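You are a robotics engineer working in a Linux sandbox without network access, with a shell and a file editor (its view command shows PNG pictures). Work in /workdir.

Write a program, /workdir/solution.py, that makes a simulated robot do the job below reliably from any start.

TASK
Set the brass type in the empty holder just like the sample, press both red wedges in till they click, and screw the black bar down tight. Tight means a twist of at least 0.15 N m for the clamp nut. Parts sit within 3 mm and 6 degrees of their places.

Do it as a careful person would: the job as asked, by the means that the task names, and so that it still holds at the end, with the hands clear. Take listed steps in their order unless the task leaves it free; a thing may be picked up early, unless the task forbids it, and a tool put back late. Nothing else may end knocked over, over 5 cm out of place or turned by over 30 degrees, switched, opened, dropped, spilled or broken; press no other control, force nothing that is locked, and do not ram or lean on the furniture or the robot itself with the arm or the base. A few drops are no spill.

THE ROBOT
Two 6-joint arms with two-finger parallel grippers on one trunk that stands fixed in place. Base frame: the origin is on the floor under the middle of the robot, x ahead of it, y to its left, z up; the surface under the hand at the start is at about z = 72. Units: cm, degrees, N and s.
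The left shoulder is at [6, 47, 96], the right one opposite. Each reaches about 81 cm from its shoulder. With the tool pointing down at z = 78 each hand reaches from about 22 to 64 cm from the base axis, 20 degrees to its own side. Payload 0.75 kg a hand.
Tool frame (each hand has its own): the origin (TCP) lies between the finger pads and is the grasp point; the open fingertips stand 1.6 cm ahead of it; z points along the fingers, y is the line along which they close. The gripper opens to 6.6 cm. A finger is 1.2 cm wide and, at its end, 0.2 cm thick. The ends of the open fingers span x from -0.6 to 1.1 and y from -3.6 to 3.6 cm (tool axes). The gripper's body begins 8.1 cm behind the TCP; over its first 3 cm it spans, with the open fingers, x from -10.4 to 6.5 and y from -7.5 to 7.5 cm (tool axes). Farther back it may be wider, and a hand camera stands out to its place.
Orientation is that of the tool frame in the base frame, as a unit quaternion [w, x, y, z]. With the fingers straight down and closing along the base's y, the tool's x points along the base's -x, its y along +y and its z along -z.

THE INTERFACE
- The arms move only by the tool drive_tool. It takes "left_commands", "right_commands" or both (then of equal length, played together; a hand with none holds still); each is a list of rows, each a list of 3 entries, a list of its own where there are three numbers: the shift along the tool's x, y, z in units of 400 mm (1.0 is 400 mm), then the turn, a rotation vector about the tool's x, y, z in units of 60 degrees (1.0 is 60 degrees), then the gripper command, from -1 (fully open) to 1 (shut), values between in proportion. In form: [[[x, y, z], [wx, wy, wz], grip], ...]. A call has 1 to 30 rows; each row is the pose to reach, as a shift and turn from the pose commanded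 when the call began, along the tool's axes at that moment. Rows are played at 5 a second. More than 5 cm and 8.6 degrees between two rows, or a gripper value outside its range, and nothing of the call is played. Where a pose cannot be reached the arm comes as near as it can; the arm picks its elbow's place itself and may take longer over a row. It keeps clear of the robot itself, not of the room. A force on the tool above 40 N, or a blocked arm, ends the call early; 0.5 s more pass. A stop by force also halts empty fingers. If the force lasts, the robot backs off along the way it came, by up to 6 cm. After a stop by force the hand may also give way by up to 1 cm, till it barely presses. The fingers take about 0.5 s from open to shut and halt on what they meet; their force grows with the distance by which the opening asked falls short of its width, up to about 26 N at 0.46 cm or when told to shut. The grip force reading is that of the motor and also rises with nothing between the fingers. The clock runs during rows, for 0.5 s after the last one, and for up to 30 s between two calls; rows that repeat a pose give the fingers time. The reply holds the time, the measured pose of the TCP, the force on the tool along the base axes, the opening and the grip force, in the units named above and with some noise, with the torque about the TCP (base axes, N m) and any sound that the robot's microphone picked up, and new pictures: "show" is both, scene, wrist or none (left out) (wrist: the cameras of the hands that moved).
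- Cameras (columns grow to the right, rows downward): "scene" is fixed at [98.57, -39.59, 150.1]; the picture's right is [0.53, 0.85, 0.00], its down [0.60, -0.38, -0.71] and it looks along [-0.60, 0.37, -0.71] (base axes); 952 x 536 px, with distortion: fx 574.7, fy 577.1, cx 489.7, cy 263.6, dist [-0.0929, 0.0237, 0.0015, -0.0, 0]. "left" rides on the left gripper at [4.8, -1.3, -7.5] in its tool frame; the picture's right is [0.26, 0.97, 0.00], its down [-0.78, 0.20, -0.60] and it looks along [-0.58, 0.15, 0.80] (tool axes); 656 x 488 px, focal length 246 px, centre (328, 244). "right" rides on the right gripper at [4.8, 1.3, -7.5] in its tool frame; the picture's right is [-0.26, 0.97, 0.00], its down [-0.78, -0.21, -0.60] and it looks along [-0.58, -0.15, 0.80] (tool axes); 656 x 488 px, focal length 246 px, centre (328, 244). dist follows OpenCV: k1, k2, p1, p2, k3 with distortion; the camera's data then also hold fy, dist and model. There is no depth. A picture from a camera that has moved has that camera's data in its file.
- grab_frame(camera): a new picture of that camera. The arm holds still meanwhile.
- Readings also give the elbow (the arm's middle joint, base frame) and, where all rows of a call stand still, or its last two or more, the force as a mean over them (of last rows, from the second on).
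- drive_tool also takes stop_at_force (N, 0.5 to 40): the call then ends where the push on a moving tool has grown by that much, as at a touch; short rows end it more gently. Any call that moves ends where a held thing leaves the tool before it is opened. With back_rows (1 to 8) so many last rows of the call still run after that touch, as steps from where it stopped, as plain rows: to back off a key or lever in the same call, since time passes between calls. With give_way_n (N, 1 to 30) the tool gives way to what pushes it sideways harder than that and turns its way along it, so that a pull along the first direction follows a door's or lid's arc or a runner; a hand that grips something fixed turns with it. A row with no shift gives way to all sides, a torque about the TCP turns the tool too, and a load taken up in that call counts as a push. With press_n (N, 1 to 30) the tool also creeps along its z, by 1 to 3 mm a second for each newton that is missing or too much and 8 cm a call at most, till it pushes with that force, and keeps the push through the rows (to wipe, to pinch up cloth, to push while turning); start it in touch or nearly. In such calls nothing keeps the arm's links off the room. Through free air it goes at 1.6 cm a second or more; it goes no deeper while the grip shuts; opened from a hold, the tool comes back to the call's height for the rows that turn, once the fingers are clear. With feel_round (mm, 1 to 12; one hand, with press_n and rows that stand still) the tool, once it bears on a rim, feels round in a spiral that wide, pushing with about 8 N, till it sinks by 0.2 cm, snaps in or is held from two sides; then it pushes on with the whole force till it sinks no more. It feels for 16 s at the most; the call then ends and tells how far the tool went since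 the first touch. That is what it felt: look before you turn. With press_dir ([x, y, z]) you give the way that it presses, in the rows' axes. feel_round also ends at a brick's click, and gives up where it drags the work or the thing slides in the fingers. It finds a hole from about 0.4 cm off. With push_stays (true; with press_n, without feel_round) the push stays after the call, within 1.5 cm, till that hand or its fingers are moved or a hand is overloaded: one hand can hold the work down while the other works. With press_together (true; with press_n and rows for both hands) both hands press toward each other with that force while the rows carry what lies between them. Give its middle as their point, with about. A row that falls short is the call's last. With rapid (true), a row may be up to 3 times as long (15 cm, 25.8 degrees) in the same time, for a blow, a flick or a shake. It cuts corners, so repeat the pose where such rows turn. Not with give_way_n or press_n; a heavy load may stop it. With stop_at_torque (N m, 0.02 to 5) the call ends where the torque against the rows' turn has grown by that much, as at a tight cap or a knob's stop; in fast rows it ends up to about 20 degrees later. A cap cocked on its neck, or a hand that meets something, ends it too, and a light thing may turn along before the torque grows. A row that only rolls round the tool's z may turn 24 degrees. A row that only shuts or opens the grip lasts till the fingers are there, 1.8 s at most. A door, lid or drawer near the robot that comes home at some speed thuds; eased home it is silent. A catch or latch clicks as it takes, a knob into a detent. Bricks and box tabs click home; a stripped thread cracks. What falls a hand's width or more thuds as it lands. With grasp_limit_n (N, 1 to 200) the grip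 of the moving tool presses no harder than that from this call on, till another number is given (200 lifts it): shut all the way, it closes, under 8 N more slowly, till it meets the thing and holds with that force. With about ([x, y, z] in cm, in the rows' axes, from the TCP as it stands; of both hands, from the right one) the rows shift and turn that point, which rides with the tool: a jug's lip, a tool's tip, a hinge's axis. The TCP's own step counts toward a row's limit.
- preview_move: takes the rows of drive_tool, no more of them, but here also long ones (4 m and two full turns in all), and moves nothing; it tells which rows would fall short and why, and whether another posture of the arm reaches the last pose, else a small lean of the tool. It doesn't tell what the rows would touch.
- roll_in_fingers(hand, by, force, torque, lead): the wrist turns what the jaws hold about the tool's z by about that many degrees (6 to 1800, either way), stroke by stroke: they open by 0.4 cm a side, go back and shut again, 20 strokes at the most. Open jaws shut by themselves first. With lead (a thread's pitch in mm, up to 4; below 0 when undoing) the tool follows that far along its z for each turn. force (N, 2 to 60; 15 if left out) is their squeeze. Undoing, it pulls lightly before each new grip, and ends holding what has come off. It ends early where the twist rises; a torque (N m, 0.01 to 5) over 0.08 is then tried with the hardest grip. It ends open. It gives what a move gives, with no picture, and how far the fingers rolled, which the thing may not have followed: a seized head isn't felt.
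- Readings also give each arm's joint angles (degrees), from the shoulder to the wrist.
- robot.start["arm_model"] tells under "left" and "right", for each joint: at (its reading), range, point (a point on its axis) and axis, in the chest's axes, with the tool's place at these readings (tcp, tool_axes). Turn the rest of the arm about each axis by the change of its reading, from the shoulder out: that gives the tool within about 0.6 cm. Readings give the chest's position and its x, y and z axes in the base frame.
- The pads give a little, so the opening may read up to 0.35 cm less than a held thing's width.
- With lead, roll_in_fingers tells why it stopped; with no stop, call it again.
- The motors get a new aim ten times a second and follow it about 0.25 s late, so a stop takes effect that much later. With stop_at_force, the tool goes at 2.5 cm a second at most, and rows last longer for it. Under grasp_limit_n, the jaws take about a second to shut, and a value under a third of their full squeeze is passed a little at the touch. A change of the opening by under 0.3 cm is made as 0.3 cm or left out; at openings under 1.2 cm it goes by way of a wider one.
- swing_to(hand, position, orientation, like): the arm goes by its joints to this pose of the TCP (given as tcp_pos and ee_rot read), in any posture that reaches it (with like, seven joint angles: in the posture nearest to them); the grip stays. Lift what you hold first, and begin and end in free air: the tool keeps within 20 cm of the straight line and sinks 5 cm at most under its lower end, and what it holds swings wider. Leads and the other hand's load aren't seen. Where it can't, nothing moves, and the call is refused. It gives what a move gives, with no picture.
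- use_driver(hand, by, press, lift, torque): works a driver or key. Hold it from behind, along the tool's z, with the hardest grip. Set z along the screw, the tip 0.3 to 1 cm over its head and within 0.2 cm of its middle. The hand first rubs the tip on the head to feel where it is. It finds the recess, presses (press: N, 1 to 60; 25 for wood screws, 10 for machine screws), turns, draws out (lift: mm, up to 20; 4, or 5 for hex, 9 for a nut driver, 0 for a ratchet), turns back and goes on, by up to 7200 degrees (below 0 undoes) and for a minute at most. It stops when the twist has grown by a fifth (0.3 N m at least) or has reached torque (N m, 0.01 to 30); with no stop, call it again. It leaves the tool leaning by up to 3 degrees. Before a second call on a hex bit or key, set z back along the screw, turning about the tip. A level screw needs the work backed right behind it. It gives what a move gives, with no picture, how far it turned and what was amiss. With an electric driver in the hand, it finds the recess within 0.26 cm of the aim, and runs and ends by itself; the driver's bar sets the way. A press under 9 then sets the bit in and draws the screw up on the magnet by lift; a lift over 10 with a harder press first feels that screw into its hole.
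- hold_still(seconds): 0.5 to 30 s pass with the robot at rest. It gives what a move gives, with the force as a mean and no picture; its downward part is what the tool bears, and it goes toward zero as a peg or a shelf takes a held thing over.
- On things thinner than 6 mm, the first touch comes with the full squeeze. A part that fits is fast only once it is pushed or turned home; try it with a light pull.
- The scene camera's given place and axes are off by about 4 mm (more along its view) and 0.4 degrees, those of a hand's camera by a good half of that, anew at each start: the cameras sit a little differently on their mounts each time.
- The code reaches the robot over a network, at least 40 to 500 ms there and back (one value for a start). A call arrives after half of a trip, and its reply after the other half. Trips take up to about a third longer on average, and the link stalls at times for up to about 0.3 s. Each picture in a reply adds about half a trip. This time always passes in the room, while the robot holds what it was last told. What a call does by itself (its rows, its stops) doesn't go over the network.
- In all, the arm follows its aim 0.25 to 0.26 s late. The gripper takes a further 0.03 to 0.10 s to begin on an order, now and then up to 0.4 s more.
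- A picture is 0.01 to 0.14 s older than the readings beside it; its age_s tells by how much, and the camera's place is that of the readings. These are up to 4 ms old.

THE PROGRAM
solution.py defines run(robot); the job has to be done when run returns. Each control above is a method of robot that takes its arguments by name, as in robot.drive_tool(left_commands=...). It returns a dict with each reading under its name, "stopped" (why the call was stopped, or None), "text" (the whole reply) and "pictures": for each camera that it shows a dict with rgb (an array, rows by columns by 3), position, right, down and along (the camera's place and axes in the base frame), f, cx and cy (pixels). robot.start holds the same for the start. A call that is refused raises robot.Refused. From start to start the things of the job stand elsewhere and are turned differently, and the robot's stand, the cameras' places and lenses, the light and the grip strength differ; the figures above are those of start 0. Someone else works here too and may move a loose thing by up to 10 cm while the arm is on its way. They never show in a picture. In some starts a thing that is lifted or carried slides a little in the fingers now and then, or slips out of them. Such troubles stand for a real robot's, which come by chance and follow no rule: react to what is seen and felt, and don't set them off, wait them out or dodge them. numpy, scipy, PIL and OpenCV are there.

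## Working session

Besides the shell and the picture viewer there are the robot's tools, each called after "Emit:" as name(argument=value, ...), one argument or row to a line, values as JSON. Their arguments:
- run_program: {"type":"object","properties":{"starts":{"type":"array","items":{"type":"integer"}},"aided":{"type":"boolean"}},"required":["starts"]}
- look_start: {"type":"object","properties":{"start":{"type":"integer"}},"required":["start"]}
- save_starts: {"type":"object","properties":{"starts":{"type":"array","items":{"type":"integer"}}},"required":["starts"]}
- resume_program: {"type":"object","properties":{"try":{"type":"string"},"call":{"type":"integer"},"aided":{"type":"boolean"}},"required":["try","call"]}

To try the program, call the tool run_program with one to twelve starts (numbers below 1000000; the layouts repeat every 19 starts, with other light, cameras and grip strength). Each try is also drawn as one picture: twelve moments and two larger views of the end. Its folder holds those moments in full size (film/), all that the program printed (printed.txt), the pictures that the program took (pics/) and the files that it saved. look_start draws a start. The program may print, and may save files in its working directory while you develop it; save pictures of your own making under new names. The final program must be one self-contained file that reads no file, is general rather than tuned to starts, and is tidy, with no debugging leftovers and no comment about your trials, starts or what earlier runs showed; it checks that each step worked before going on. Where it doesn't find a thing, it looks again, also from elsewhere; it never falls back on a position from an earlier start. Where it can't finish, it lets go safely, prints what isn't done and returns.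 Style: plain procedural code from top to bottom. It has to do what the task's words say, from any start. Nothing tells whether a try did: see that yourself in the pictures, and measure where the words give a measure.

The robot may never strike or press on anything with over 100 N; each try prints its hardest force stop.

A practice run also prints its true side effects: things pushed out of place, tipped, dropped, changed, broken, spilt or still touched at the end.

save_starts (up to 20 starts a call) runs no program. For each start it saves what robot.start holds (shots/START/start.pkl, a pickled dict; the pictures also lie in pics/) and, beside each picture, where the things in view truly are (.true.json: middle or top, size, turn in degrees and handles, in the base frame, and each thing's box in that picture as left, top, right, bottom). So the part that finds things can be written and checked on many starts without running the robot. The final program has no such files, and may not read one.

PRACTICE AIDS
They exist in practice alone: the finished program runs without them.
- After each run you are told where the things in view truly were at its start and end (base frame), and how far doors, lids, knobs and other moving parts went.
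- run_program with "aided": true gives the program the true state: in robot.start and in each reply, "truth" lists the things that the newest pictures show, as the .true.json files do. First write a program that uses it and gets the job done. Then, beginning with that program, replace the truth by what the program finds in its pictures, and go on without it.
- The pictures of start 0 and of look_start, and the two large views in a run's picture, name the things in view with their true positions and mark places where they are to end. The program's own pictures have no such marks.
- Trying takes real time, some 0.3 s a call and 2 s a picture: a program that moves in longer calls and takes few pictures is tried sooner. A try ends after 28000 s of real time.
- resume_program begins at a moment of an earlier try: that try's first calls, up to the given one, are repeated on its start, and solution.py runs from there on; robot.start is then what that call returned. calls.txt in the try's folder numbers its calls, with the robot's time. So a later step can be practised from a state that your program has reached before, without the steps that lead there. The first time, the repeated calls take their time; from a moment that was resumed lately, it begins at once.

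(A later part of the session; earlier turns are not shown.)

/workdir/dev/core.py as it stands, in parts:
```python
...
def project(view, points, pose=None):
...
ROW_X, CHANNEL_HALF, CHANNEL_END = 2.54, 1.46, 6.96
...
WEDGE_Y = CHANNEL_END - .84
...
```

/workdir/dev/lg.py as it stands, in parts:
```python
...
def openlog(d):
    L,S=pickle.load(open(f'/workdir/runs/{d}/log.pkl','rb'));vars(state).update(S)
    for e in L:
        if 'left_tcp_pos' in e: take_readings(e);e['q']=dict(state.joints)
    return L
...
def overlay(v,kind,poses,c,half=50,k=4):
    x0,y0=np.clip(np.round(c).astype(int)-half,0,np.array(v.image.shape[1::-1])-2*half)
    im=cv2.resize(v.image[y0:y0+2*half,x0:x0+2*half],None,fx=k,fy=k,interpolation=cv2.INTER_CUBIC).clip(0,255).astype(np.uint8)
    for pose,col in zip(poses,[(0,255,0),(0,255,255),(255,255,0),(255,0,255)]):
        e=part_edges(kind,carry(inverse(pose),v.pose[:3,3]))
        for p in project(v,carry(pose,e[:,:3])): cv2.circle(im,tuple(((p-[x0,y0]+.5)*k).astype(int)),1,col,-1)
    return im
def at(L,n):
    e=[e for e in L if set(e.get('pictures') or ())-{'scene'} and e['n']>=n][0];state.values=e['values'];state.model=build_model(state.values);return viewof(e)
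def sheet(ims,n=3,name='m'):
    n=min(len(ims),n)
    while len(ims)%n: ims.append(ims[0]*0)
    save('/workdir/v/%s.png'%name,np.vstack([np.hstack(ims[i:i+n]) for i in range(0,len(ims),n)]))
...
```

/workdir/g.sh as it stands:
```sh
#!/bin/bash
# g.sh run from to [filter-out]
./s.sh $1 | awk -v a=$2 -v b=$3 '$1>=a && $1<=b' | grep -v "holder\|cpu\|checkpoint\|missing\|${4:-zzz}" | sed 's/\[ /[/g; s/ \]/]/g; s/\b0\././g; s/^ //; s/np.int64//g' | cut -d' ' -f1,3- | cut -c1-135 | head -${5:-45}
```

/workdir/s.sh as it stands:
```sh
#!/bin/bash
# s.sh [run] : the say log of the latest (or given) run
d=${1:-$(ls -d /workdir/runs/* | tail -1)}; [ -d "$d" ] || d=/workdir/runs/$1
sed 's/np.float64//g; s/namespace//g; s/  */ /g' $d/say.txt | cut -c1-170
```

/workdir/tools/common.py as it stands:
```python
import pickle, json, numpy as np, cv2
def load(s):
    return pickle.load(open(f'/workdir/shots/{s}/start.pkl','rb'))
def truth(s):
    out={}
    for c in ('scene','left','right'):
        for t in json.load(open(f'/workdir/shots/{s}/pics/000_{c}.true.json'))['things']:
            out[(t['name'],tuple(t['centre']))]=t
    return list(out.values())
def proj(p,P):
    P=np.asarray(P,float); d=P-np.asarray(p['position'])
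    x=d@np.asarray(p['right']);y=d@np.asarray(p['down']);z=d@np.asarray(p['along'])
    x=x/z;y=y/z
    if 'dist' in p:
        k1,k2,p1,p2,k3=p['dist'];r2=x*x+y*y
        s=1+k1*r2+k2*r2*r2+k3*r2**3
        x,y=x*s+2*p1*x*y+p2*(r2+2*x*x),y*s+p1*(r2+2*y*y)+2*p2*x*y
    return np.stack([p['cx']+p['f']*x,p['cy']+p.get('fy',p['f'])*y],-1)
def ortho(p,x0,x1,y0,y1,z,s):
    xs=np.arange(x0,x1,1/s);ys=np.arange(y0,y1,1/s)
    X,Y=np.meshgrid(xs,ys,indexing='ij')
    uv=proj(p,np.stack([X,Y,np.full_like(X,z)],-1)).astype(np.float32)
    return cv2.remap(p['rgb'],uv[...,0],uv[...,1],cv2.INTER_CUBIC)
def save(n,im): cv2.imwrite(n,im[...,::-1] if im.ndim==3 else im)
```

```bash
cd /workdir; cat runs/042_start41/say.txt; ls runs/042_start41 runs/042_start41/pics | head -50; cat dev/lg.py; cat src/60*
```

```text
  12  740.5 plan wedge left 12.72 [-13.32  16.87   0.79 -11.7   89.44  11.81] tilt 0.07 w 2.4 [  -6.84   17.31    0.8   119.27   15.7  -119.27]
  15  753.7 settled 0 [ 0.09 -0.06  0.11  0.33]
  19  764.7 in hand wedge 0.6 2.3 [-0.13  0.03  0.39 -0.05 -0.09 -0.05]
  22  771.5 plan wedge left 9.32 [  -6.9    17.37    0.8   119.27   15.7  -119.27] tilt 45.0 w 2.1 False
  26  786.3 settled 0 [-0.04 -0.08 -0.02  0.12]
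  30  795.4 in hand wedge 0.76 2.0 [-0.01 -0.01  0.07  0.02 -0.06 -0.  ]
  30  795.4 holder 0.97 [-0.02  0.05  0.03 -0.13  0.14 -0.06]
  30  795.4 way 5 [  2.25   6.12   1.92  23.51 -23.51 -87.75] 7.04
  32  799.8 packed [-0.23 -0.34  1.04 -0.06  0.18  0.01]
  34  802.4 in hand wedge 0.68 2.0 [ 0.01 -0.01 -0.05  0.01 -0.05  0.02]
  34  802.4 holder 0.9 [-0.03 -0.02  0.03  0.01  0.16 -0.05]
  39  810.3 settled 3 [ 0.01 -0.06 -0.02  0.05]
  40  811.9 lowered [ 0.07 -0.06  0.1 ] [-0.5  -0.    0.86]
  44  817.5 holder 0.89 [-0.01  0.07  0.01 -0.11  0.09 -0.01]
  45  817.5 centred 0.93 [ 0.04 -0.13  0.02] 0.09 [60.1, 0.1, 74.5|y90 t0
  48  823.1 settled 2 [ 0.07  0.04 -0.01  0.22]
  50  830.3 in hand wedge 0.13 1.76 [-0.01  0.07 -0.02 -0.02 -0.    0.02]
runs/042_start41:
calls.txt
film
film.png
log.pkl
pics
printed.txt
say.txt
solution.py

runs/042_start41/pics:
365_left.json
365_left.png
367_left.json
367_left.png
369_left.json
369_left.png
372_left.json
372_left.png
374_left.json
374_left.png
376_left.json
376_left.png
378_left.json
378_left.png
380_left.json
380_left.png
386_left.json
386_left.png
392_left.json
392_left.png
397_left.json
397_left.png
401_left.json
401_left.png
412_left.json
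412_left.png
413_scene.json
413_scene.png
418_left.json
418_left.png
import sys,pickle,time; sys.path[:0]=['/workdir/dev','/workdir/tools']
from core import *; import core
from common import save
np.set_printoptions(linewidth=200,suppress=True,precision=2)
def openlog(d):
    L,S=pickle.load(open(f'/workdir/runs/{d}/log.pkl','rb'));vars(state).update(S)
    for e in L:
        if 'left_tcp_pos' in e: take_readings(e);e['q']=dict(state.joints)
    return L
def viewof(e,h=None,model=True):
    h=h or [c for c in e['pictures'] if c!='scene'][0];p=dict(e['pictures'][h]);p['rgb']=cv2.imdecode(p['rgb'],1)
    if h=='scene':
        v=make_view(p);v.pose=state.model.scene;return v
    take_readings(e);state.load=dict(e['load']);return make_view(p,h)
def overlay(v,kind,poses,c,half=50,k=4):
    x0,y0=np.clip(np.round(c).astype(int)-half,0,np.array(v.image.shape[1::-1])-2*half)
    im=cv2.resize(v.image[y0:y0+2*half,x0:x0+2*half],None,fx=k,fy=k,interpolation=cv2.INTER_CUBIC).clip(0,255).astype(np.uint8)
    for pose,col in zip(poses,[(0,255,0),(0,255,255),(255,255,0),(255,0,255)]):
        e=part_edges(kind,carry(inverse(pose),v.pose[:3,3]))
        for p in project(v,carry(pose,e[:,:3])): cv2.circle(im,tuple(((p-[x0,y0]+.5)*k).astype(int)),1,col,-1)
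    return im
def at(L,n):
    e=[e for e in L if set(e.get('pictures') or ())-{'scene'} and e['n']>=n][0];state.values=e['values'];state.model=build_model(state.values);return viewof(e)
def sheet(ims,n=3,name='m'):
    n=min(len(ims),n)
    while len(ims)%n: ims.append(ims[0]*0)
    save('/workdir/v/%s.png'%name,np.vstack([np.hstack(ims[i:i+n]) for i in range(0,len(ims),n)]))
def cp(run,name): return pickle.load(open(f'/workdir/runs/{run}/cp_{name}.pkl','rb'))


# ---------------------------------------------------------------- moving about and looking

# Loose parts are sought in ZONE. The rest of the bench, behind the work and to its sides, is kept clear of.
ZONE = (-18, 14, -48, 54)
BENCH = [box(np.eye(4), (10.5, -38, 0), (60, -14, 3.2)), box(np.eye(4), (11, -14, 0), (60, 26, 2.6)),
         box(np.eye(4), (8.5, -70, 0), (60, -39, 36)), box(np.eye(4), (18, 33, 0), (60, 70, 60)),
         box(np.eye(4), (26, -70, 0), (60, 70, 60))]
TIP = np.array([.22, 0, 1.75])
PALM = np.vstack([grid(-4, 6.5, -7.5, 7.5, -8.1, 1.5).reshape(-1, 3)[::3], rectangle(-4, 6.5, -7.5, 7.5, -8.1),
                  grid(-10.5, -10.5, -3, 3, -9.5, 1)[0], grid(-11.5, -11.5, -3, 3, -11.6, 1)[0],
                  grid(-7.5, -7.5, -3, 3, -8.8, 1.5)[0], rectangle(-4, 4, -4, 4, -20)])
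PARKED = np.array([10, -30, 110, 0, 90, 0.])
TRAVEL_HEIGHT = 6.


def hand_points(opening):
    """Points all over the gripper, in the tool's frame."""
    points = [PALM]
    for side in (-1, 1):
        rings = finger_corners(opening, side)
        rings = np.concatenate([np.linspace(rings[0], rings[1], 8), rings[2:]])
        points += [rings.reshape(-1, 3), ((rings[:, ::2] + rings[:, 1::2]) / 2).reshape(-1, 3)]
    return np.vstack(points)


def all_boxes(parts):
    return [solid for part in parts for solid in part_boxes(part.kind, part.pose)]


def obstacles(without=None):
    return all_boxes(part for part in state.parts if part is not without and not part.hand) + holder_boxes() + state.sample_boxes


def clearance(poses, points, boxes, enough=1.):
    """For each pose, how far the points that ride on it stay from the table, the bench and the boxes."""
    spots = np.float32(points @ np.swapaxes(poses[:, :3, :3], 1, 2) + poses[:, None, :3, 3])
    least = spots[..., 2].min(1).clip(None, enough)
    low = spots[..., 2] < 5 + enough
    for solids, chosen in ((boxes + BENCH[:2], low), (BENCH[2:], spots[..., 0] > 8 - enough)):
        owners, (x, y, z) = np.nonzero(chosen)[0], spots[chosen].T.copy()
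        for pose, half in solids:
            span = abs(pose[:3, :3]) @ half + enough
            near = np.flatnonzero((abs(y - pose[1, 3]) < span[1]) & (abs(x - pose[0, 3]) < span[0]))
            beyond = abs((np.c_[x[near], y[near], z[near]] - pose[:3, 3]) @ pose[:3, :3]) - half
            np.minimum.at(least, owners[near], size(beyond.clip(0)) + beyond.max(1).clip(None, 0))
    return least


def tool_now(hand):
    return tool_pose(hand, state.joints[hand])


def held_by(hand):
    return next((part for part in state.parts if part.hand == hand), None)


def riding_points(hand):
    part = held_by(hand)
    points = hand_points(state.opening[hand])
    return np.vstack([points, carry(inverse(part.grasp), part_corners(part.kind))]) if part else points


def move(hand, tools, speed=8., forces=(), **options):
    """Moves the tool straight through true poses, pushing at each with a force (N) if given."""
    corners, line, pushes = [tool_now(hand)] + list(tools), [], []
    forces = np.vstack([np.zeros(3), *forces, np.zeros((len(tools) - len(forces), 3))])
    for i in range(len(tools)):
        step = gap(corners[i], corners[i + 1])
        count = int(max(size(step[:3]), size(step[3:]) / 6)) + 1
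        line += list(nudged(corners[i], np.arange(1, count + 1)[:, None] / count * step))
        pushes += list(np.linspace(forces[i], forces[i + 1], count + 1)[1:])
    joints = joints_for(hand, np.array(line))
    if joint_room(joints[-1]) < -2:
        raise Trouble("a pose is out of reach")
    path = [q + COMPLIANCE * np.degrees(push @ jacobian(q, TIP)[:3]) / 100
            for q, push in zip(joints, pushes) if joint_room(q) >= -2]
    return follow(hand, path, speed, **options)


def ease(hand):
    """Takes the push off a hand and leaves it where it is."""
    play(hand, [state.joints[hand] - SAG * weight_torques(hand, state.joints[hand])])


def settle(hand, tool, within=(.2, .2, .2, 9), point=TIP, tries=4):
    """Moves on toward a pose till a point of the tool is near enough to its place, and its yaw too."""
    goal, extra, last = tool @ frame(point), np.zeros(6), np.zeros(6)
    for _ in range(tries):
        miss = gap(tool_now(hand) @ frame(point), goal)
        if (abs(miss[[0, 1, 2, 5]]) < within).all():
            break
        extra, last = np.where(miss * last > .01, extra + .5 * miss, extra / 2).clip(-.3, .3), miss
        move(hand, [nudged(goal, extra) @ frame(np.negative(point))])
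    say('settled', _, gap(goal, tool_now(hand) @ frame(point))[[0, 1, 2, 5]])  # DEV


def set_jaws(hand, opening, rows=3):
    state.asked[hand] = float(np.clip(opening, 0, FULL_OPENING))
    play(hand, [state.aim[hand]] * rows)


def rise(hand, speed=8.):
    """Lifts the hand and what it holds straight up, above everything on the table."""
    tool = tool_now(hand)
    height = TRAVEL_HEIGHT - carry(tool, riding_points(hand))[:, 2].min()
    if height > .7:
        joints = joints_for(hand, shift(z=np.linspace(0, height, 6)[1:]) @ tool)
        for i in np.flatnonzero(joint_room(joints) < 0):
            joints[i] = (joints[i - 1] if i else state.joints[hand]) - [0, height / 5, 0, 0, 0, 0]
        follow(hand, joints, speed)


def travel(hand, goal):
    """Takes a hand through free air to joint readings, a part without tipping it. The other hand gets out of the way."""
    other = HANDS[hand == "left"]
    if goal is not PARKED and abs(state.joints[other] - PARKED).max() > 8:
        travel(other, PARKED)
    rise(hand)
    path, points = np.linspace(state.joints[hand], goal, 17), riding_points(hand)
    step = gap(tool_now(hand), tool_pose(hand, goal))
    for way_round in (1 - 360 / max(size(step[3:]), 1), 1) if held_by(hand) else ():
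        level = joints_for(hand, nudged(tool_now(hand), np.linspace(0, step * np.repeat((1, way_round), 3), 17)))
        if joint_room(level[1:-1]).min() > 0 and abs(np.diff(level, axis=0)).max() < 35:
            path = level
    for _ in range(60):
        tools = tool_pose(hand, path[1:-1])
        low = (points @ tools[:, 2, :3].T + tools[:, 2, 3]).min(0) < TRAVEL_HEIGHT + np.minimum(
            2, .08 * abs(goal - path[0]).max()) * np.sin(np.arange(1, 16) * np.pi / 16) - .5
        tight = low | (clearance(tools, points, [], 2.) < 2) | (joint_room(path[1:-1]) < -1)
        if not tight.any():
            break
        path[1:-1, 1] -= np.convolve(tight, [.3, .7, .3], "same").clip(0, 1) * .7
    follow(hand, path[1:], 22., rest=2)


def sight_holder(view, near):
    """Moves a view's pose so that it is exact near a point of the holder, if enough of that shows."""
    others = all_boxes(state.parts)
    pose, share, _ = fit_part([view], "holder", np.eye(4), np.array([.25, .25, .2, .4, .4, .4]), frame(near), others, (12, 7, 4, 2))
    say('holder', share, gap(frame(near), pose @ frame(near)))  # DEV
    if share > .8:
        view.pose = exact = inverse(pose) @ view.pose
        if sight_camera(view, ((3, 2),), others):
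            calibrate()
        view.pose = exact


def look_down(hand, near):
    """Opens a hand and takes its picture, made exact near a point of the holder."""
    if state.asked[hand] < FULL_OPENING:
        set_jaws(hand, FULL_OPENING, 2)
    view = snap(hand)
    sight_holder(view, near)
    return view


def look(points, weights, distance, favour=lambda eyes: 1):
    """Takes the picture that shows most of the weighted points. Gives it, and how well it shows each."""
    best, count, random = (0, None), 1500, state.random
    for hand in HANDS:
        mount = state.model.arms[hand].mount
        tools = (turn(2, random.uniform(-180, 180, count)) @ turn(1, 180 - random.uniform(0, 45, count))
                 @ turn(2, random.uniform(-180, 180, count)))
        rays = np.c_[random.uniform(-.4, .4, count), random.uniform(-.65, -.45, count), np.ones(count)]
        aimed = carry(mount, rays / size(rays)[:, None] * distance)
        targets = points[random.choice(len(points), count, p=weights / weights.sum())]
        tools[:, :3, 3] = targets - (tools[:, :3, :3] @ aimed[..., None])[..., 0]
        joints, riding = joints_for(hand, tools), hand_points(FULL_OPENING)
        usable = (joint_room(joints) > 4) & ((riding @ tools[:, 2, :3].T + tools[:, 2, 3]).min(0) > TRAVEL_HEIGHT - .5)
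        usable[usable] = clearance(tools[usable], riding, [], 2.5) > 2.4
        cameras, joints = tools[usable] @ mount, joints[usable]
        rays = points - cameras[:, None, :3, 3]
        x, y, z = np.moveaxis(rays @ cameras[:, :3, :3], -1, 0)
        shown = (abs(x) < 1.15 * z) & (y > -.88 * z) & (y < -.3 * z)
        shown = shown * np.clip((-rays[..., 2] / size(rays) - .55) / .3, 0, 1) * np.clip(3.6 - 2.3 * size(rays) / distance, 0, 1)
        effort = abs(joints - state.joints[hand]).max(1, initial=0) + 60 * (abs(state.joints[hand] - PARKED).max() < 8)
        scores = shown @ weights * favour(cameras[:, :3, 3]) / (1 + effort / 500)
        if scores.max(initial=0) > best[0]:
            best = (scores.max(), hand, joints[scores.argmax()], shown[scores.argmax()])
    if not best[0]:
        raise Trouble("no camera can be brought to see the place")
    state.asked[best[1]] = FULL_OPENING
    travel(*best[1:3])
    view = snap(best[1])
    if sight_camera(view, ((8, 0), (3, 3), (3, 2)), all_boxes(state.parts) + state.sample_boxes):
        calibrate()
    return view, best[3]


def unlike(views, place, eyes):
    """How far the eyes' lines of sight to a place are from those of some views."""
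    apart = [size(unit(eyes - place) - unit(view.pose[:3, 3] - place)) for view in views]
    return np.min([np.full(len(eyes), .7)] + apart, 0)


def look_closely(place, views, others):
    """Takes a picture of a place, past the other things and from another side than some views."""
    view = look(place[None], np.ones(1), 16, lambda eyes: unlike(views, place, eyes) * np.where(behind(place, eyes, others, .1), .2, 1))[0]
    if (abs(place[:2]) < (HOLDER_X + 2, HOLDER_Y + 2)).all():
        sight_holder(view, place)
    return view


# ---------------------------------------------------------------- knowing where the parts are

def middle(part):
    return carry(part.pose, centre_of(part.kind))


def beside_holder(part):
    return size((abs(middle(part)[:2]) - (HOLDER_X, HOLDER_Y)).clip(0))


def part_room(part, step=np.eye(4)):
    """How far a part stays from the table and the other things, once it is moved by a step."""
    points = np.vstack([np.linspace(a, b, 7) for a, b in itertools.combinations(part_corners(part.kind), 2)])
    return clearance((step @ part.pose)[None], points, obstacles(part))[0]


def in_full_sight(view, part):
    points = carry(part.pose, np.r_[part_corners(part.kind), [(0, 0, 1)]])
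    eye, top = view.pose[:3, 3], points[:, 2] > points[:, 2].mean()
    return (in_sight(view, project(view, points), 12).all() and size(points[-1] - eye) < min(27, 1.5 * eye[2])
            and not behind(eye, points[top], obstacles(part)).any())


def take_stock(view, zone=ZONE):
    """Brings the list of loose parts up to date with a view."""
    fixed = holder_boxes() + state.sample_boxes + [
        solid for part in state.parts if part.placed or part.hand for solid in part_boxes(part.kind, part.pose)]
    finds = spot_faces(view, list(GLYPHS), 0, zone, fixed) + spot_faces(view, ["nut"], 0, zone, fixed)
    finds += spot_wedges(view, zone, fixed) + spot_bar(view, ZONE, fixed)
    finds = [find for find in finds if beside_holder(find) > .6]
    loose = [part for part in state.parts if not (part.placed or part.hand) and beside_holder(part) > 0]
    for find in finds:
        find.worth = find.match / size(middle(find) - view.pose[:3, 3])
        same = [part for part in loose if size(middle(part) - middle(find)) < 1.4 or part.kind == find.kind == "bar"]
        part = same[0] if same else Record(**vars(find), hand=None, placed=False, up=np.zeros(3))
        if not same:
            state.parts.append(part)
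        elif find.worth > part.worth or size(middle(part) - middle(find)) > .5:
            vars(part).update(vars(find))
        if part.kind == "wedge":
            part.up = part.pose[:3, 2] * (part.pose[:3, 2] @ (part.up + which_way_up(view, find.pose, fixed)))
            part.pose = part.pose @ UPSIDE_DOWN if part.pose[:3, 2] @ part.up < 0 else part.pose
    for part in loose:
        if all(size(middle(part) - middle(find)) > 1.4 for find in finds) and in_full_sight(view, part):
            if fit_part([view], part.kind, part.pose, others=obstacles(part))[1] < .6:
                state.parts = [other for other in state.parts if other is not part]


def missing():
    return state.wanted - Counter(part.kind for part in state.parts)


def stray_places(view):
    """Where a view shows the colour of a missing part, or a nut on the holder, with no known part there."""
    known = all_boxes(state.parts) + state.sample_boxes + BENCH[:2]
    marks = [box(shift(x, 6.15, FLOOR), (-1, -.75, 0), (1, .75, .01)) for x in (-ROW_X, ROW_X)]
    zone, places = np.add(ZONE, (2.5, -2.5, 0, 0)), []
    for kind in {"flower" if kind in GLYPHS else kind for kind in missing()} - {"bar"}:
        hidden = covered(view, known + (holder_boxes() if kind == "nut" else marks))
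        places += blots(view, tint(view, kind) * (1 - hidden), zone, .3)
    for level in (RIM, RIM + BAR_TOP, FLOOR + GLYPH_TOP) if "nut" in missing() else ():
        finds = spot_faces(view, ["nut"], level, (-7, 7, -14, 14))
        places += [middle(find) for find in finds if all(size(middle(find) - middle(part)) > 1.5 for part in state.parts)]
    return places


def seek_stray(place):
    """Looks at a place from three sides, for a missing part that has toppled or fallen onto something."""
    views, fits, place = [], [], place + (0, 0, 1)
    while missing() and len(views) < 3:
        views.append(look_closely(place, views, obstacles()))
        take_stock(views[-1])
    for kind in missing():
        part = Record(kind=kind, pose=frame(place - centre_of(kind)), hand=None, placed=False, up=np.zeros(3), worth=1.)
        for _ in range(2):
            start = middle(part)
            score, part.pose = locate_stray(views, kind, start, all_boxes(state.parts) + state.sample_boxes, holder_boxes())
            if size(middle(part) - start) < 2:
                break
        say('stray', kind, place, float(score), gap(np.eye(4), part.pose), float(part_room(part)))  # DEV
        if score > .3 and all(size(middle(part) - middle(other)) > 1.2 for other in state.parts):
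            fits.append((score, part))
    if fits:
        part = max(fits, key=lambda fit: fit[0])[1]
        if part.kind in ("nut", "wedge") and part.pose[2, 2] < -.7:
            part.pose = part.pose @ shift(z=2 * centre_of(part.kind)[2]) @ turn(1, 180)
        state.parts.append(part)
        state.last_seen = middle(part)


def survey(near=None):
    """Looks over the table, first near a place if one is given, till every part is accounted for."""
    points = grid(ZONE[0] + 3, ZONE[1] - 4, ZONE[2] + 5, ZONE[3] - 6, 2., 2.5).reshape(-1, 3)
    weights = np.ones(len(points)) if near is None else .02 + np.exp(-(size(points - near * (1, 1, 0)) / 10)**2)
    tried = []
    for count in range(24):
        if not missing():
            return
        say('missing', *missing())  # DEV
        view, shown = look(points, weights, 23)
        weights *= 1 - .9 * shown
        take_stock(view)
        places = stray_places(view) if near is not None or count > 7 else []
        if near is not None and count % 6 == 2:
            places, tried = places + [near.clip(None, (99, 99, 2))], []
        for place in places:
            if missing() and all(size(place - old) > 2.5 for old in tried):
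                seek_stray(place)
                tried.append(place)
    if missing():
        raise Lost("not to be found: " + ", ".join(missing()))
```

```bash
cd /workdir; cat > tools/t80.py <<'EOF'
import sys; sys.path.insert(0,'/workdir/dev')
from lg import *
L=openlog('042_start41')
ims=[]
for n in (30,34,44,50):
    v=at(L,n); c=project(v,np.array([[ROW_X,WEDGE_Y,2.5]]))[0]
    ims.append(overlay(v,'wedge',[],c,60,4))
sheet(ims,2)
EOF
python tools/t80.py; sed -n 1,60p src/50*
```

```text
# ---------------------------------------------------------------- the parts

# A part's frame lies in the middle of its underside, as it stands in the holder. A type's x is its width.
WIDTH = {"K": 2.1, "E": 1.8, "P": 1.9, "S": 2., "W": 2.7, "A": 2.3, "R": 2.2, "M": 2.4, "flower": 2.5, "wedge": 1.6}
FOOT_HALF, FOOT_TOP, BODY_HALF, BODY_TOP, GLYPH_TOP = 1.4, .6, 1., 3.1, 3.27
WEDGE_HALF, WEDGE_TOP = 1.05, 2.4
BAR_LENGTH, BAR_HALF, BAR_TOP, BORE = 22.8, 1.35, 1., .36
KNOB_RADIUS, KNOB_FACE, KNOB_TOP = .8, .71, 2.4
NUT_RADIUS, NUT_FACE, NUT_TOP = 1.08, 1.01, 1.3
LETTERS = {  # Outlines of the mirrored letters in tenths of a mm, with the metal on their left.
    "E": "-67 -77 67 -77 67 77 -61 77 -61 51 31 51 31 15 -55 15 -55 -12 31 -12 31 -49 -67 -49",
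    "K": "-82 -77 -39 -77 19 -8 41 -24 41 -77 79 -77 79 77 41 77 41 10 -34 77 -77 77 -7 12",
    "M": "-98 -77 -61 -77 -60 35 -16 -77 17 -77 60 35 61 -77 98 -77 98 77 43 77 0 -35 -43 77 -98 77",
    "W": "-66 -77 -25 -77 0 33 26 -77 67 -77 110 77 73 77 47 -40 20 77 -20 77 -47 -40 -73 77 -110 77",
    "A": "-93 -77 -52 -77 -35 -39 35 -39 52 -77 93 -77 25 77 -25 77, 0 48 25 -12 -25 -12",
    "P": "35 -77 71 -77 71 77 -14 77 -42 72 -60 60 -70 44 -72 20 -60 -5 -44 -17 -24 -23 35 -23,"
         "35 50 35 3 -14 3 -27 9 -33 22 -31 35 -24 45 -10 50",
    "R": "-85 -77 -42 -77 0 -19 46 -19 46 -77 83 -77 83 77 -16 77 -48 72 -67 59 -78 38 -76 18 -62 -3 -40 -14,"
         "46 51 46 8 -16 8 -30 12 -39 22 -39 38 -30 47 -16 51",
    "S": "-58 66 -70 50 -71 40 -38 36 -22 51 9 54 23 50 30 42 30 34 23 26 13 22 -39 12 -59 4 -75 -14 -77 -32 -73 -49 "
         "-54 -67 -24 -77 8 -78 34 -74 59 -62 76 -42 75 -32 42 -28 29 -43 14 -50 -12 -51 -32 -45 -39 -37 -39 -28 "
         "-26 -17 32 -4 57 7 68 24 69 42 63 57 42 72 14 78 -10 79 -34 76"}
GLYPHS = {kind: [np.array(line.split(), float).reshape(-1, 2) / 100 for line in text.split(",")]
          for kind, text in LETTERS.items()}
GLYPHS["flower"] = [circle(*petal, .275, 12)[:, :2] for petal in circle(0, 0, 0, .575, 6)] + [circle(0, 0, 0, .2, 12)[:, :2]]
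SOLIDS = {kind: [((-WIDTH[kind] / 2, -FOOT_HALF, 0), (WIDTH[kind] / 2, FOOT_HALF, FOOT_TOP)),
                 ((-WIDTH[kind] / 2, -BODY_HALF, 0), (WIDTH[kind] / 2, BODY_HALF, BODY_TOP))] for kind in GLYPHS}
SOLIDS["wedge"] = [((-WIDTH["wedge"] / 2, -WEDGE_HALF, 0), (WIDTH["wedge"] / 2, WEDGE_HALF, WEDGE_TOP))]
SOLIDS["nut"] = [((-NUT_RADIUS, -NUT_RADIUS, 0), (NUT_RADIUS, NUT_RADIUS, NUT_TOP))]
SOLIDS["bar"] = [((-BAR_LENGTH / 2, -BAR_HALF, 0), (BAR_LENGTH / 2, BAR_HALF, BAR_TOP)),
                 ((-KNOB_RADIUS, -KNOB_RADIUS, 0), (KNOB_RADIUS, KNOB_RADIUS, KNOB_TOP))]
BRASS, RED, BRIGHTER = (.5, .5, -1, STEP), (1, -.7, -.3, STEP), (.3, .5, .2, STEP)
CUBE = np.array(list(itertools.product((-1, 1), repeat=3)))
UPSIDE_DOWN = shift(z=WEDGE_TOP) @ turn(1, 180)
ON_TABLE, ANYHOW = np.array([.3, .3, .02, .2, .2, 8]), np.array([.3, .3, .25, 5, 5, 5])


def part_boxes(kind, pose):
    return [box(pose, *span) for span in SOLIDS[kind]]


def part_corners(kind):
    return np.array([corner for span in SOLIDS[kind] for corner in itertools.product(*zip(*span))])


def centre_of(kind):
    return np.array([0, 0, SOLIDS[kind][-1][1][2] / 2])


@functools.cache
def glyph_edges(kind):
    return np.vstack([edge_points(np.c_[line, np.full(len(line), GLYPH_TOP)], BRIGHTER, .12) for line in GLYPHS[kind]])


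def part_edges(kind, eye, silhouette=None, plain=False):
    """The edges of a part that show from an eye in the part's frame; if plain, those of its bare shape."""
    if kind == "holder":
        return holder_edges(eye)
```

View /workdir/v/m.png

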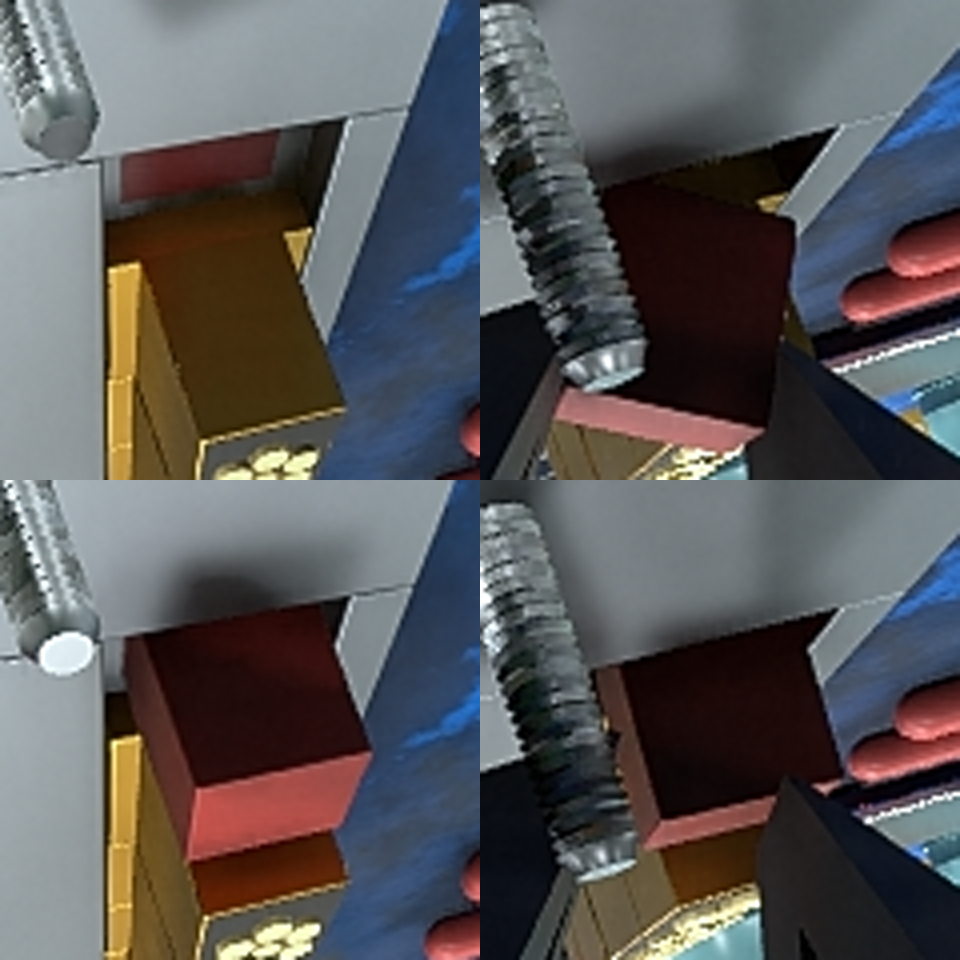

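```bash
cd /workdir; ./g.sh 039_start41 316 520 'settled|holder|missing|shove options' 90
```

```text
316 inspected flower .77 [.01 -.08 -.01] .7 [.1 -.1 .1 -.3 -1.6 .3]
316 STEP 13 pressing a wedge in
330 plan wedge left 12.72 [-13.32 16.86 .79 -11.77 89.44 11.86] tilt .06 w 2.4 [-6.84 17.31 .8 119.27 15.7 -119.27]
334 settled 1 [-.07 .02 -.03 -.04]
338 in hand wedge .72 2.3 [.01 -. .25 -.05 -.16 -.]
341 plan wedge left 9.32 [-6.89 17.35 .8 119.27 15.7 -119.27] tilt 45.0 w 2.1 False
345 settled 0 [-.01 .01 .14 -.01]
349 in hand wedge .7 2.0 [-.04 -. .09 -.04 -.09 -.04]
349 way 5 [2.25 6.12 1.92 23.51 -23.51 -87.75] 7.21
351 packed [.01 -.31 1.31 -.21 -.31 .02]
352 settled 0 [-.01 .05 .11 .03]
353 lowered .15 [. -.1 .05 .12 -.21 .02]
358 centred .79 [-.32 .07] .95
363 settled 3 [.21 .1 .04 .4]
367 settled 3 [.02 .08 -.01 .23]
368 lowered .15 [.07 .38 .22 .64 -.32 .84]
373 centred .66 [-.31 .11] 2.27
375 settled 1 [.09 . .09 .15]
379 settled 3 [-.05 .11 -.11 .07]
380 lowered .15 [-.65 .64 -.02 1.38 -.06 .4]
385 centred .62 [-.28 .09] 2.18
388 settled 2 [-.02 .14 .1 .1]
392 settled 3 [-.03 -.04 .12 -.07]
393 lowered .15 [-1.14 1.1 -.02 2.27 .34 .07]
398 centred .72 [-.33 .06] 1.23
398 finger left 4.92 tilt 52.5 [-44.16 63.39 56.76 55.03 14.65 59.]
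404 settled 1 [-.02 .04 .28 .08]
405 press 3 [.19 .13 -.14] [. .] 63.2 
406 press 7 [.02 -.06 -.14] [-1.31 -.91] 63.18 
407 press 11 [-.01 -.06 -.14] [-1.42 -.51] 63.15 
408 press 15 [-.03 -.04 -.14] [-1.36 -.07] 63.09 
409 press 18 [-.09 .01 -.16] [-1.14 .22] 62.93 
410 press 21 [-.07 . -.17] [-.5 .11] 62.98 
411 press 24 [-.08 .02 -.17] [.01 .09] 62.96 
412 press 26 [-.09 .05 -.16] [.54 -.02] 62.85 
413 press 28 [-.04 .03 -.18] [1.14 -.34] 62.99 
417 inspected wedge .69 [.3 -.08 -.03] .42 [-.2 .8 1.6 -6.4 -5.3 2.5]
417 finger left 4.93 tilt 52.5 [-44.19 63.5 56.58 54.88 14.72 59.17]
423 settled 1 [.07 .09 .1 .16]
424 press 3 [.29 .06 -.1] [. .] 63.48 
425 press 7 [.2 .03 -.13] [-2.02 -.39] 63.41 
426 press 11 [-. -.02 -.13] [-3.4 -.58] 63.18 
427 press 15 [-.02 -.03 -.12] [-3.39 -.46] 63.15 
428 press 18 [-.09 -.03 -.09] [-3.28 -.26] 62.96 
429 press 21 [-.13 .04 -.13] [-2.64 -.09] 62.92 
430 press 24 [-.08 . -.14] [-1.71 -.36] 63.06 
431 press 26 [-.04 -.04 -.13] [-1.13 -.37] 63.15 
432 press 28 [-.04 -.03 -.13] [-.85 -.09] 63.11 
436 inspected wedge .7 [.26 -.08 -.04] .42 [. .1 .7 -21. -8.4 4.1]
436 TROUBLE the wedge did not click
439 plan wedge right 26.02 [2.8 6.04 1.16 -.49 1.44 -90.44] tilt 47.0 w 2.1 [-13. 9. . -. -. -90.]
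447 settled 3 [.16 .06 .54 -.21]
452 in hand wedge .14 1.86 [-.19 -.21 -. .05 -.03 .02]
452 TROUBLE the wedge is not in the hand as it should be
474 plan wedge left 8.57 [-12.98 -.83 . . . -75.] tilt 37.5 w 2.1 False
477 not there .32
490 stray wedge [4. 7.75 2.] .51 [2.52 6.1 1.23 .19 .22 89.25] .03
490 plan wedge left 25.38 [2.52 6.1 1.23 .19 .22 89.25] tilt 48.73 w 2.1 [-13. 22. . . . 60.]
495 settled 1 [.02 -.04 .16 -.28]
500 in hand wedge .31 2.0 [-.19 -.06 .09 .04 .02 -.07]
503 plan wedge left 7.94 [-12.95 22.03 . . . 60.] tilt 30.0 w 2.1 False
506 settled 0 [.04 .01 .13 .18]
510 in hand wedge .71 2.0 [-.05 .02 .01 -.08 -.04 -.]
510 way 11 [2.25 6.12 1.92 -23.51 -23.51 87.75] 6.97
512 packed [-.61 -1.47 1.93 -.75 -.25 -.82]
513 settled 0 [.04 .06 .15 .05]
514 lowered .15 [-.02 -.11 .08 .01 -.19 -.19]
519 centred .7 [-.4 .37] 1.55
520 settled 0 [.05 .09 .2 .14]
```

```bash
cd /workdir; grep -n "STEP 1[34]" runs/039_start37/say.txt; ./g.sh 039_start37 290 560 'settled|holder|missing|shove options' 75
```

```text
189: 326  714.2 STEP 13 pressing a wedge in
290 plan M right 2.86 [-11.08 11.1 . -. -. -150.] tilt 30.0 w 2.0 False
294 settled 0 [-.09 -.13 .08 .16]
300 in hand M .87 1.93 [.03 -.02 .09 .31 .05 .1]
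300 way 0 (yaw=(-90.0), lean=-16, start=(2.0569297346361055), rest=(0), short=0) 1.61
302 down [-.05 -.13 -.1 -.34 -.12 .01] 1.93 64.59
303 slid [.03 .01 -.12 .2 -.11 .07]
308 inspected M .75 [.01 .01 -.01] .75 [-. . . -.1 1. .3]
308 STEP 12 setting the flower
308 plan flower left 3.11 [-7.03 19.33 -. .01 -.11 -97.03] tilt 37.56 w 2.0 False
312 settled 0 [.03 -.04 .14 -.08]
316 in hand flower .61 1.94 [-.1 -.06 .15 .46 -.15 -.51]
316 way 4 (yaw=(-90.0), lean=-16, start=(4.52668843303257), rest=(-9), short=0) 2.5
318 down [. .17 -.22 .41 -. .04] 1.94 63.92
319 slid [-.03 .07 -.15 .28 .2 .15]
324 inspected flower .66 [.06 .02 -.] .89 [.1 . .3 -.3 -1.9 -.1]
326 inspected flower .66 [.05 .02 -.] .76 [.1 . .1 . -1.8 .4]
326 STEP 13 pressing a wedge in
336 plan wedge left 8.8 [-10.17 -3.84 .8 -73.44 66.57 73.35] tilt 45.06 w 2.1 False
340 settled 1 [.01 .04 -.02 .02]
344 in hand wedge .79 2.0 [-.07 -.05 .03 -.01 -.08 .16]
344 way 4 [2.33 6.12 1.83 18.82 -18.82 -88.56] 6.45
346 packed [-.13 -.22 .97 .14 .14 -.26]
347 settled 0 [.09 -.02 .13 -.25]
348 lowered .15 [-.02 . -.19 .46 -.18 -.29]
353 centred .24 [. .] .0
353 finger left 2.32 tilt 45.0 [-39.56 61.37 55.65 -13.45 15.82 -45.7]
359 settled 1 [-.07 -.02 .06 -.27]
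360 press 3 [-.1 . -.02] [. .] 61.18 
361 press 7 [-.07 .08 -.05] [.69 -.03] 61.2 
362 press 11 [-.09 .02 -.09] [1.15 -.56] 61.25 
363 press 15 [-.05 .05 -.1] [1.74 -.67] 61.24 
364 press 18 [-.07 .1 -.11] [2.1 -1.04] 61.15 
365 press 21 [-.11 .07 -.13] [2.6 -1.71] 61.17 
366 press 24 [-.1 .05 -.15] [3.33 -2.2] 61.22 
367 press 26 [-.1 .13 -.16] [4.05 -2.55] 61.14 
368 press 28 [-.17 .06 -.19] [4.74 -3.49] 61.16 
372 inspected wedge .27 [-.29 .04 .] .64 [.4 .1 .3 1.7 -17.8 3.4]
375 inspected wedge .45 [.4 .07 .15] .66 [.4 .1 .3 1.7 -18.2 3.7]
375 finger left 2.01 tilt 45.0 [-39.75 60.96 56.35 -13.33 15.57 -45.96]
380 settled 1 [.08 -.06 .29 -.09]
381 press 3 [-.32 . -.12] [. .] 60.89 
382 press 7 [-.27 .11 -.15] [2.23 -.01] 60.89 
383 press 11 [-.27 .12 -.16] [4.11 -.81] 60.89 
384 press 15 [-.26 .11 -.19] [6.04 -1.66] 60.94 
385 press 18 [-.27 .12 -.2] [7. -2.43] 60.94 
386 press 21 [-.25 .13 -.22] [7. -3.24] 60.91 
387 press 24 [-.28 .11 -.24] [7. -4.16] 60.91 
388 press 26 [-.32 .06 -.24] [7. -4.91] 60.93 
389 press 28 [-.33 .05 -.25] [7. -5.32] 60.96 
393 inspected wedge .29 [-.27 .07 .01] .62 [.4 .1 .3 2. -17.3 2.8]
396 inspected wedge .34 [.16 .1 .06] .55 [.5 .1 .3 1.5 -19.7 3.3]
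398 inspected wedge .34 [.28 .04 .08] .59 [.5 . .2 1.4 -19.7 3.7]
398 TROUBLE the wedge did not click
400 shove options 126
400 shove options 1477
400 finger left 6.88 tilt 37.5 [-41.63 63.14 51.94 -5.62 24.93 -84.66]
406 shoved [-.12 -.18 .4]
408 worked loose wedge 0 .8
418 stray wedge [4.5 5.25 2.] .42 [3.89 6.01 1.7 -27.3 -29.81 87.86] -.13
418 plan wedge left 18.34 [3.89 6.01 1.7 -27.3 -29.81 87.86] tilt 41.31 w 2.1 [-13. 21. . . . 45.]
424 settled 2 [-.05 -.06 .16 .1]
427 TROUBLE stopped in row 1 (left hand): the force on the tool passed its limit at 61 N (the readings are from after the stop); the co
430 plan wedge left 18.28 [3.9 6.03 1.73 -27.66 -29.59 86.75] tilt 41.46 w 2.1 [-13. 21. . . . 45.]
437 settled 3 [-.01 -.56 1.22 -.16]
439 TROUBLE the fingers missed the wedge
455 stray wedge [3.19 6. 3.] .4 [3.47 6.02 2.13 -66.55 -69.31 68.14] -.15
455 plan wedge left 23.98 [3.47 6.02 2.13 -66.55 -69.31 68.14] tilt 51.75 w 2.4 [-11. 9.8 .8 -69.28 -69.28 -69.28]
459 settled 0 [-.06 -.03 .16 -.07]
461 TROUBLE the fingers missed the wedge
475 stray wedge [4.75 6. 2.] .42 [3.93 6.05 2.08 71.49 -68.3 -72.87] -.22
475 plan wedge left 26.21 [3.93 6.05 2.08 71.49 -68.3 -72.87] tilt 44.7 w 2.4 [-11. 9.8 .8 -69.28 69.28 69.28]
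481 settled 2 [-.05 -.02 .04 .04]
485 TROUBLE stopped in row 5 (left hand): the held thing left the tool; the commanded pose is now the measured one
498 stray wedge [11.5 -5. 2.] .27 [11.52 -9.07 1.22 68.46 79.11 57.88] -1.29
504 stray wedge [11.5 -9. 2.] .27 [11.36 -9.26 .21 67.63 53.57 87.05] -1.29
```

```bash
cd /workdir; grep -h "centred" runs/03[4-9]*/say.txt | awk '{print $4}' | sort | tr '\n' ' '; echo; sed -n 60,215p src/50*
```

```text
0.24 0.3 0.37 0.39 0.4 0.41 0.44 0.49 0.5 0.52 0.53 0.53 0.54 0.54 0.54 0.55 0.56 0.56 0.57 0.58 0.58 0.58 0.58 0.59 0.6 0.6 0.61 0.61 0.61 0.61 0.61 0.62 0.63 0.63 0.65 0.65 0.65 0.66 0.66 0.68 0.69 0.69 0.7 0.72 0.72 0.72 0.79 0.79 0.86 0.89 0.92 
        return holder_edges(eye)
    if kind == "wedge":
        half = [(.63, 0), (.79, .45), (.79, WEDGE_TOP)]
        upright = turn(0, 90)
        return carry_edges(upright, prism_edges(half + [(-x, z) for x, z in half[::-1]], -WEDGE_HALF, WEDGE_HALF,
                                                carry(inverse(upright), eye), silhouette or RED, .08))
    if kind == "nut":
        face = NUT_TOP * (eye[2] > NUT_TOP / 2)
        bore = edge_points(circle(0, 0, face, BORE, 30)[::-1 if face else 1], BRIGHTER)
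        if eye[2] - NUT_TOP > .6 * size(eye[:2]) and not plain:
            return np.vstack([edge_points(circle(0, 0, NUT_TOP, NUT_FACE, 60), CONTRAST), bore])
        return np.vstack([prism_edges(circle(0, 0, 0, NUT_RADIUS - .03, 48), 0, NUT_TOP, eye, CONTRAST), bore])
    if kind == "bar":
        slab = prism_edges(rectangle(-BAR_LENGTH / 2, BAR_LENGTH / 2, -BAR_HALF, BAR_HALF, 0), 0, BAR_TOP, eye, CONTRAST, .3)
        return np.vstack([slab[~behind(eye, slab[:, :3], part_boxes(kind, np.eye(4))[1:])],
                          edge_points(circle(0, 0, KNOB_TOP, KNOB_FACE, 40), (.8, .8, .4, STEP))]
                         + [edge_points(circle(x, 0, BAR_TOP, BORE)[::-1], BRIGHTER) for x in (-STUD_Y, STUD_Y)])
    half = [(FOOT_HALF, 0), (FOOT_HALF, FOOT_TOP), (BODY_HALF, FOOT_TOP), (BODY_HALF, BODY_TOP)]
    sideways = turn(2, 90) @ turn(0, 90)
    edges = carry_edges(sideways, prism_edges(half + [(-y, z) for y, z in half[::-1]], -WIDTH[kind] / 2, WIDTH[kind] / 2,
                                              carry(inverse(sideways), eye), silhouette or BRASS))
    edges = edges[~behind(eye, edges[:, :3], part_boxes(kind, np.eye(4)))]
    if eye[2] - GLYPH_TOP > .3 * size(eye[:2]) and not plain:
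        edges = np.vstack([edges[edges[:, 2] < BODY_TOP - .01], glyph_edges(kind)])
    return edges


def fit_part(views, kind, pose, spread=ON_TABLE, about=None, others=(), reaches=(4, 2.5, 2), silhouette=None):
    """Moves a part's pose onto the edges in the views, within spreads along the axes of a frame.

    Gives the pose, the share of its visible edges that were found, and how far off they lie.
    """
    about = frame(pose[:3, 3]) if about is None else about
    local, step, spread = inverse(about) @ pose, np.zeros(6), np.array(spread)
    for reach in reaches:
        sights, shown = [], 0
        for view in views:
            eye = view.pose[:3, 3]
            edges = part_edges(kind, carry(inverse(pose), eye), silhouette)
            points = carry(pose, edges[:, :3])
            edges = edges[in_sight(view, project(view, points)) & ~behind(eye, points, others, .05)]
            if len(edges):
                found, normal, strength = find_edges(view, pose, edges, reach)
                sights.append((view, edges[strength > 9, :3], found[strength > 9], normal[strength > 9]))
                shown += len(edges)
        if shown < 20:
            return pose, 0., 1.

        def misses(change):
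            moved = about @ nudged(np.eye(4), (step + change) * spread) @ local
            return np.concatenate([((project(view, carry(moved, points)) - found) * normal).sum(1)
                                   for view, points, found, normal in sights])

        for tolerance in (reach / 2, reach / 4, reach / 4):
            miss, slope = slopes(misses, 6)
            weight = .5 / (1 + (miss / tolerance)**2)
            step = step - np.linalg.solve(slope.T @ (slope * weight[:, None]) + np.eye(6), slope.T @ (weight * miss) + step)
        pose = about @ nudged(np.eye(4), step * spread) @ local
    return pose, (abs(miss) < 1).sum() / shown, float((miss**2).clip(0, 1).sum() / (len(miss) + 1e-6))


def ranked_fits(views, kind, guesses, spread, others):
    """Scores and poses of a part's fits from several guesses, the best first."""
    fits = [fit_part(views, kind, guess, spread, others=others, reaches=(10, 6, 3, 2),
                     silhouette=None if kind == "wedge" else CONTRAST) for guess in guesses]
    return sorted([(share * (1 - misfit), pose) for pose, share, misfit in fits] + [(0., np.eye(4))], key=lambda fit: -fit[0])


@functools.cache
def face_drawing(kind):
    drawing = np.zeros((161, 161), np.uint8)
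    lines = GLYPHS.get(kind) or [circle(0, 0, 0, radius)[:, :2] for radius in (NUT_FACE, BORE)]
    cv2.fillPoly(drawing, [((line * 50 + 80) * 16).astype(np.int32) for line in lines], 255, cv2.LINE_AA, 4)
    return cv2.GaussianBlur(drawing.astype(np.float32), (0, 0), 3)


def standardized(values):
    values = values - values.mean(-1, keepdims=True)
    return values / (size(values)[..., None] + 1e-6)


def face_match(view, kind, pose):
    """How well the top of a type or nut shows its pattern; 0 where it is out of sight."""
    if kind == "nut":
        points = grid(-1, 1, -1, 1, NUT_TOP, .07)
        points = points[size(points[..., :2]) < 1]
    else:
        points = grid(.1 - WIDTH[kind] / 2, WIDTH[kind] / 2 - .1, -.9, .9, GLYPH_TOP, .06).reshape(-1, 3)
    pixels = project(view, carry(pose, points))
    shows = in_sight(view, pixels)
    if shows.mean() < .75:
        return 0.
    seen, drawn = sample(view.image, pixels[None, shows])[0], sample(face_drawing(kind), points[None, shows, :2] * 50 + 80)[0]
    return float(standardized(seen @ BRIGHTER[:3]) @ standardized(drawn))


def spot_faces(view, kinds, level, zone, others=()):
    """Finds upright types or nuts that stand at a level, by the patterns on their tops."""
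    top = NUT_TOP if kinds == ["nut"] else GLYPH_TOP
    places = grid(*zone, level + top, 1 / 7)
    pixels, eye = project(view, places), view.pose[:3, 3]
    picture = sample(view.image, pixels) @ np.float32(BRIGHTER[:3])
    shows = in_sight(view, pixels) & (size(places - eye) < min(36, 2 * (eye[2] - level - top)))
    contrast = cv2.blur(picture**2, (11, 11)) - cv2.blur(picture, (11, 11))**2
    rows, columns = np.nonzero((cv2.erode(shows.astype(np.uint8), np.ones((13, 13))) > 0)[7:-7, 7:-7] & (contrast > 150)[7:-7, 7:-7])
    patch = grid(-1, 1, -1, 1, 0, 1 / 7)
    disc = size(patch) < 1.03
    choices = list(itertools.product(kinds, range(0, 360 if top == GLYPH_TOP else 1, 10)))
    patterns = np.array([sample(face_drawing(kind), carry(turn(2, -yaw), patch)[..., :2] * 50 + 80)[disc] for kind, yaw in choices])
    patches = np.lib.stride_tricks.sliding_window_view(picture, (15, 15))[rows, columns][:, disc]
    scores = standardized(patches) @ standardized(patterns).T
    places, best, finds = places[rows + 7, columns + 7] - (0, 0, top), scores.max(1), []
    while len(best) and best.max() > .6:
        place = places[best.argmax()]
        near = np.flatnonzero(size(places - place) < .45)
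        best[size(places - place) < .5] = 0
        if behind(eye, place[None] + (0, 0, top), others)[0]:
            continue
        ranks, trials = scores[near].max(0), []
        while len(trials) < 4 and ranks.max() > scores[near].max() - .2:
            kind, yaw = choices[ranks.argmax()]
            pose = frame(places[near[scores[near, ranks.argmax()].argmax()]]) @ turn(2, yaw)
            pose, share, _ = fit_part([view], kind, pose, others=others, reaches=(2.5, 2))
            trials.append(Record(kind=kind, pose=pose, share=share, match=face_match(view, kind, pose)))
            ranks[[kind == other and abs((angle - yaw + 180) % 360 - 180) < 45 for other, angle in choices]] = -1
        find = max(trials, key=lambda trial: trial.match)
        if find.kind == "flower":
            fits = [fit_part([view], "flower", find.pose @ turn(2, yaw), others=others, reaches=(2.5, 2)) for yaw in (0, 60, 120)]
            find.pose, find.share, _ = max(fits, key=lambda fit: fit[1])
        if find.match > .72 and find.share > (.75 if find.kind == "nut" else .3 if find.match > .85 else .55):
            finds.append(find)
            best[size(places - place) < 1.4] = 0
    return finds


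def resting_poses(kind):
    """A part's poses on the table, each with its middle over the origin: upright, and on each of its four sides."""
    lean = 90 + np.degrees(np.arctan2(FOOT_HALF - BODY_HALF, BODY_TOP - FOOT_TOP)) * (kind in GLYPHS)
    tips = [np.eye(4), turn(1, 90), turn(0, lean), turn(1, -90), turn(0, -lean)]
    corners = [carry(tip, part_corners(kind)) for tip in tips]
    return [shift(*-(c.max(0) + c.min(0))[:2] / 2, -c[:, 2].min()) @ tip for tip, c in zip(tips, corners)]


def draw_boxes(picture, view, boxes, corner=(0, 0)):
    for pose, half in boxes:
        points = carry(pose, CUBE * half)
        if carry(inverse(view.pose), points)[:, 2].min() > 1:
            hull = cv2.convexHull((16 * (project(view, points) - corner)).astype(np.int32))
            cv2.fillConvexPoly(picture, hull, 1, shift=4)
    return picture


def tint(view, kind):
    """Where a view shows the colour of a kind of part: red, bright steel, dark grey or brass."""
    red, green, blue = cv2.split(cv2.GaussianBlur(view.image, (0, 0), .8))
    if kind == "nut":
```

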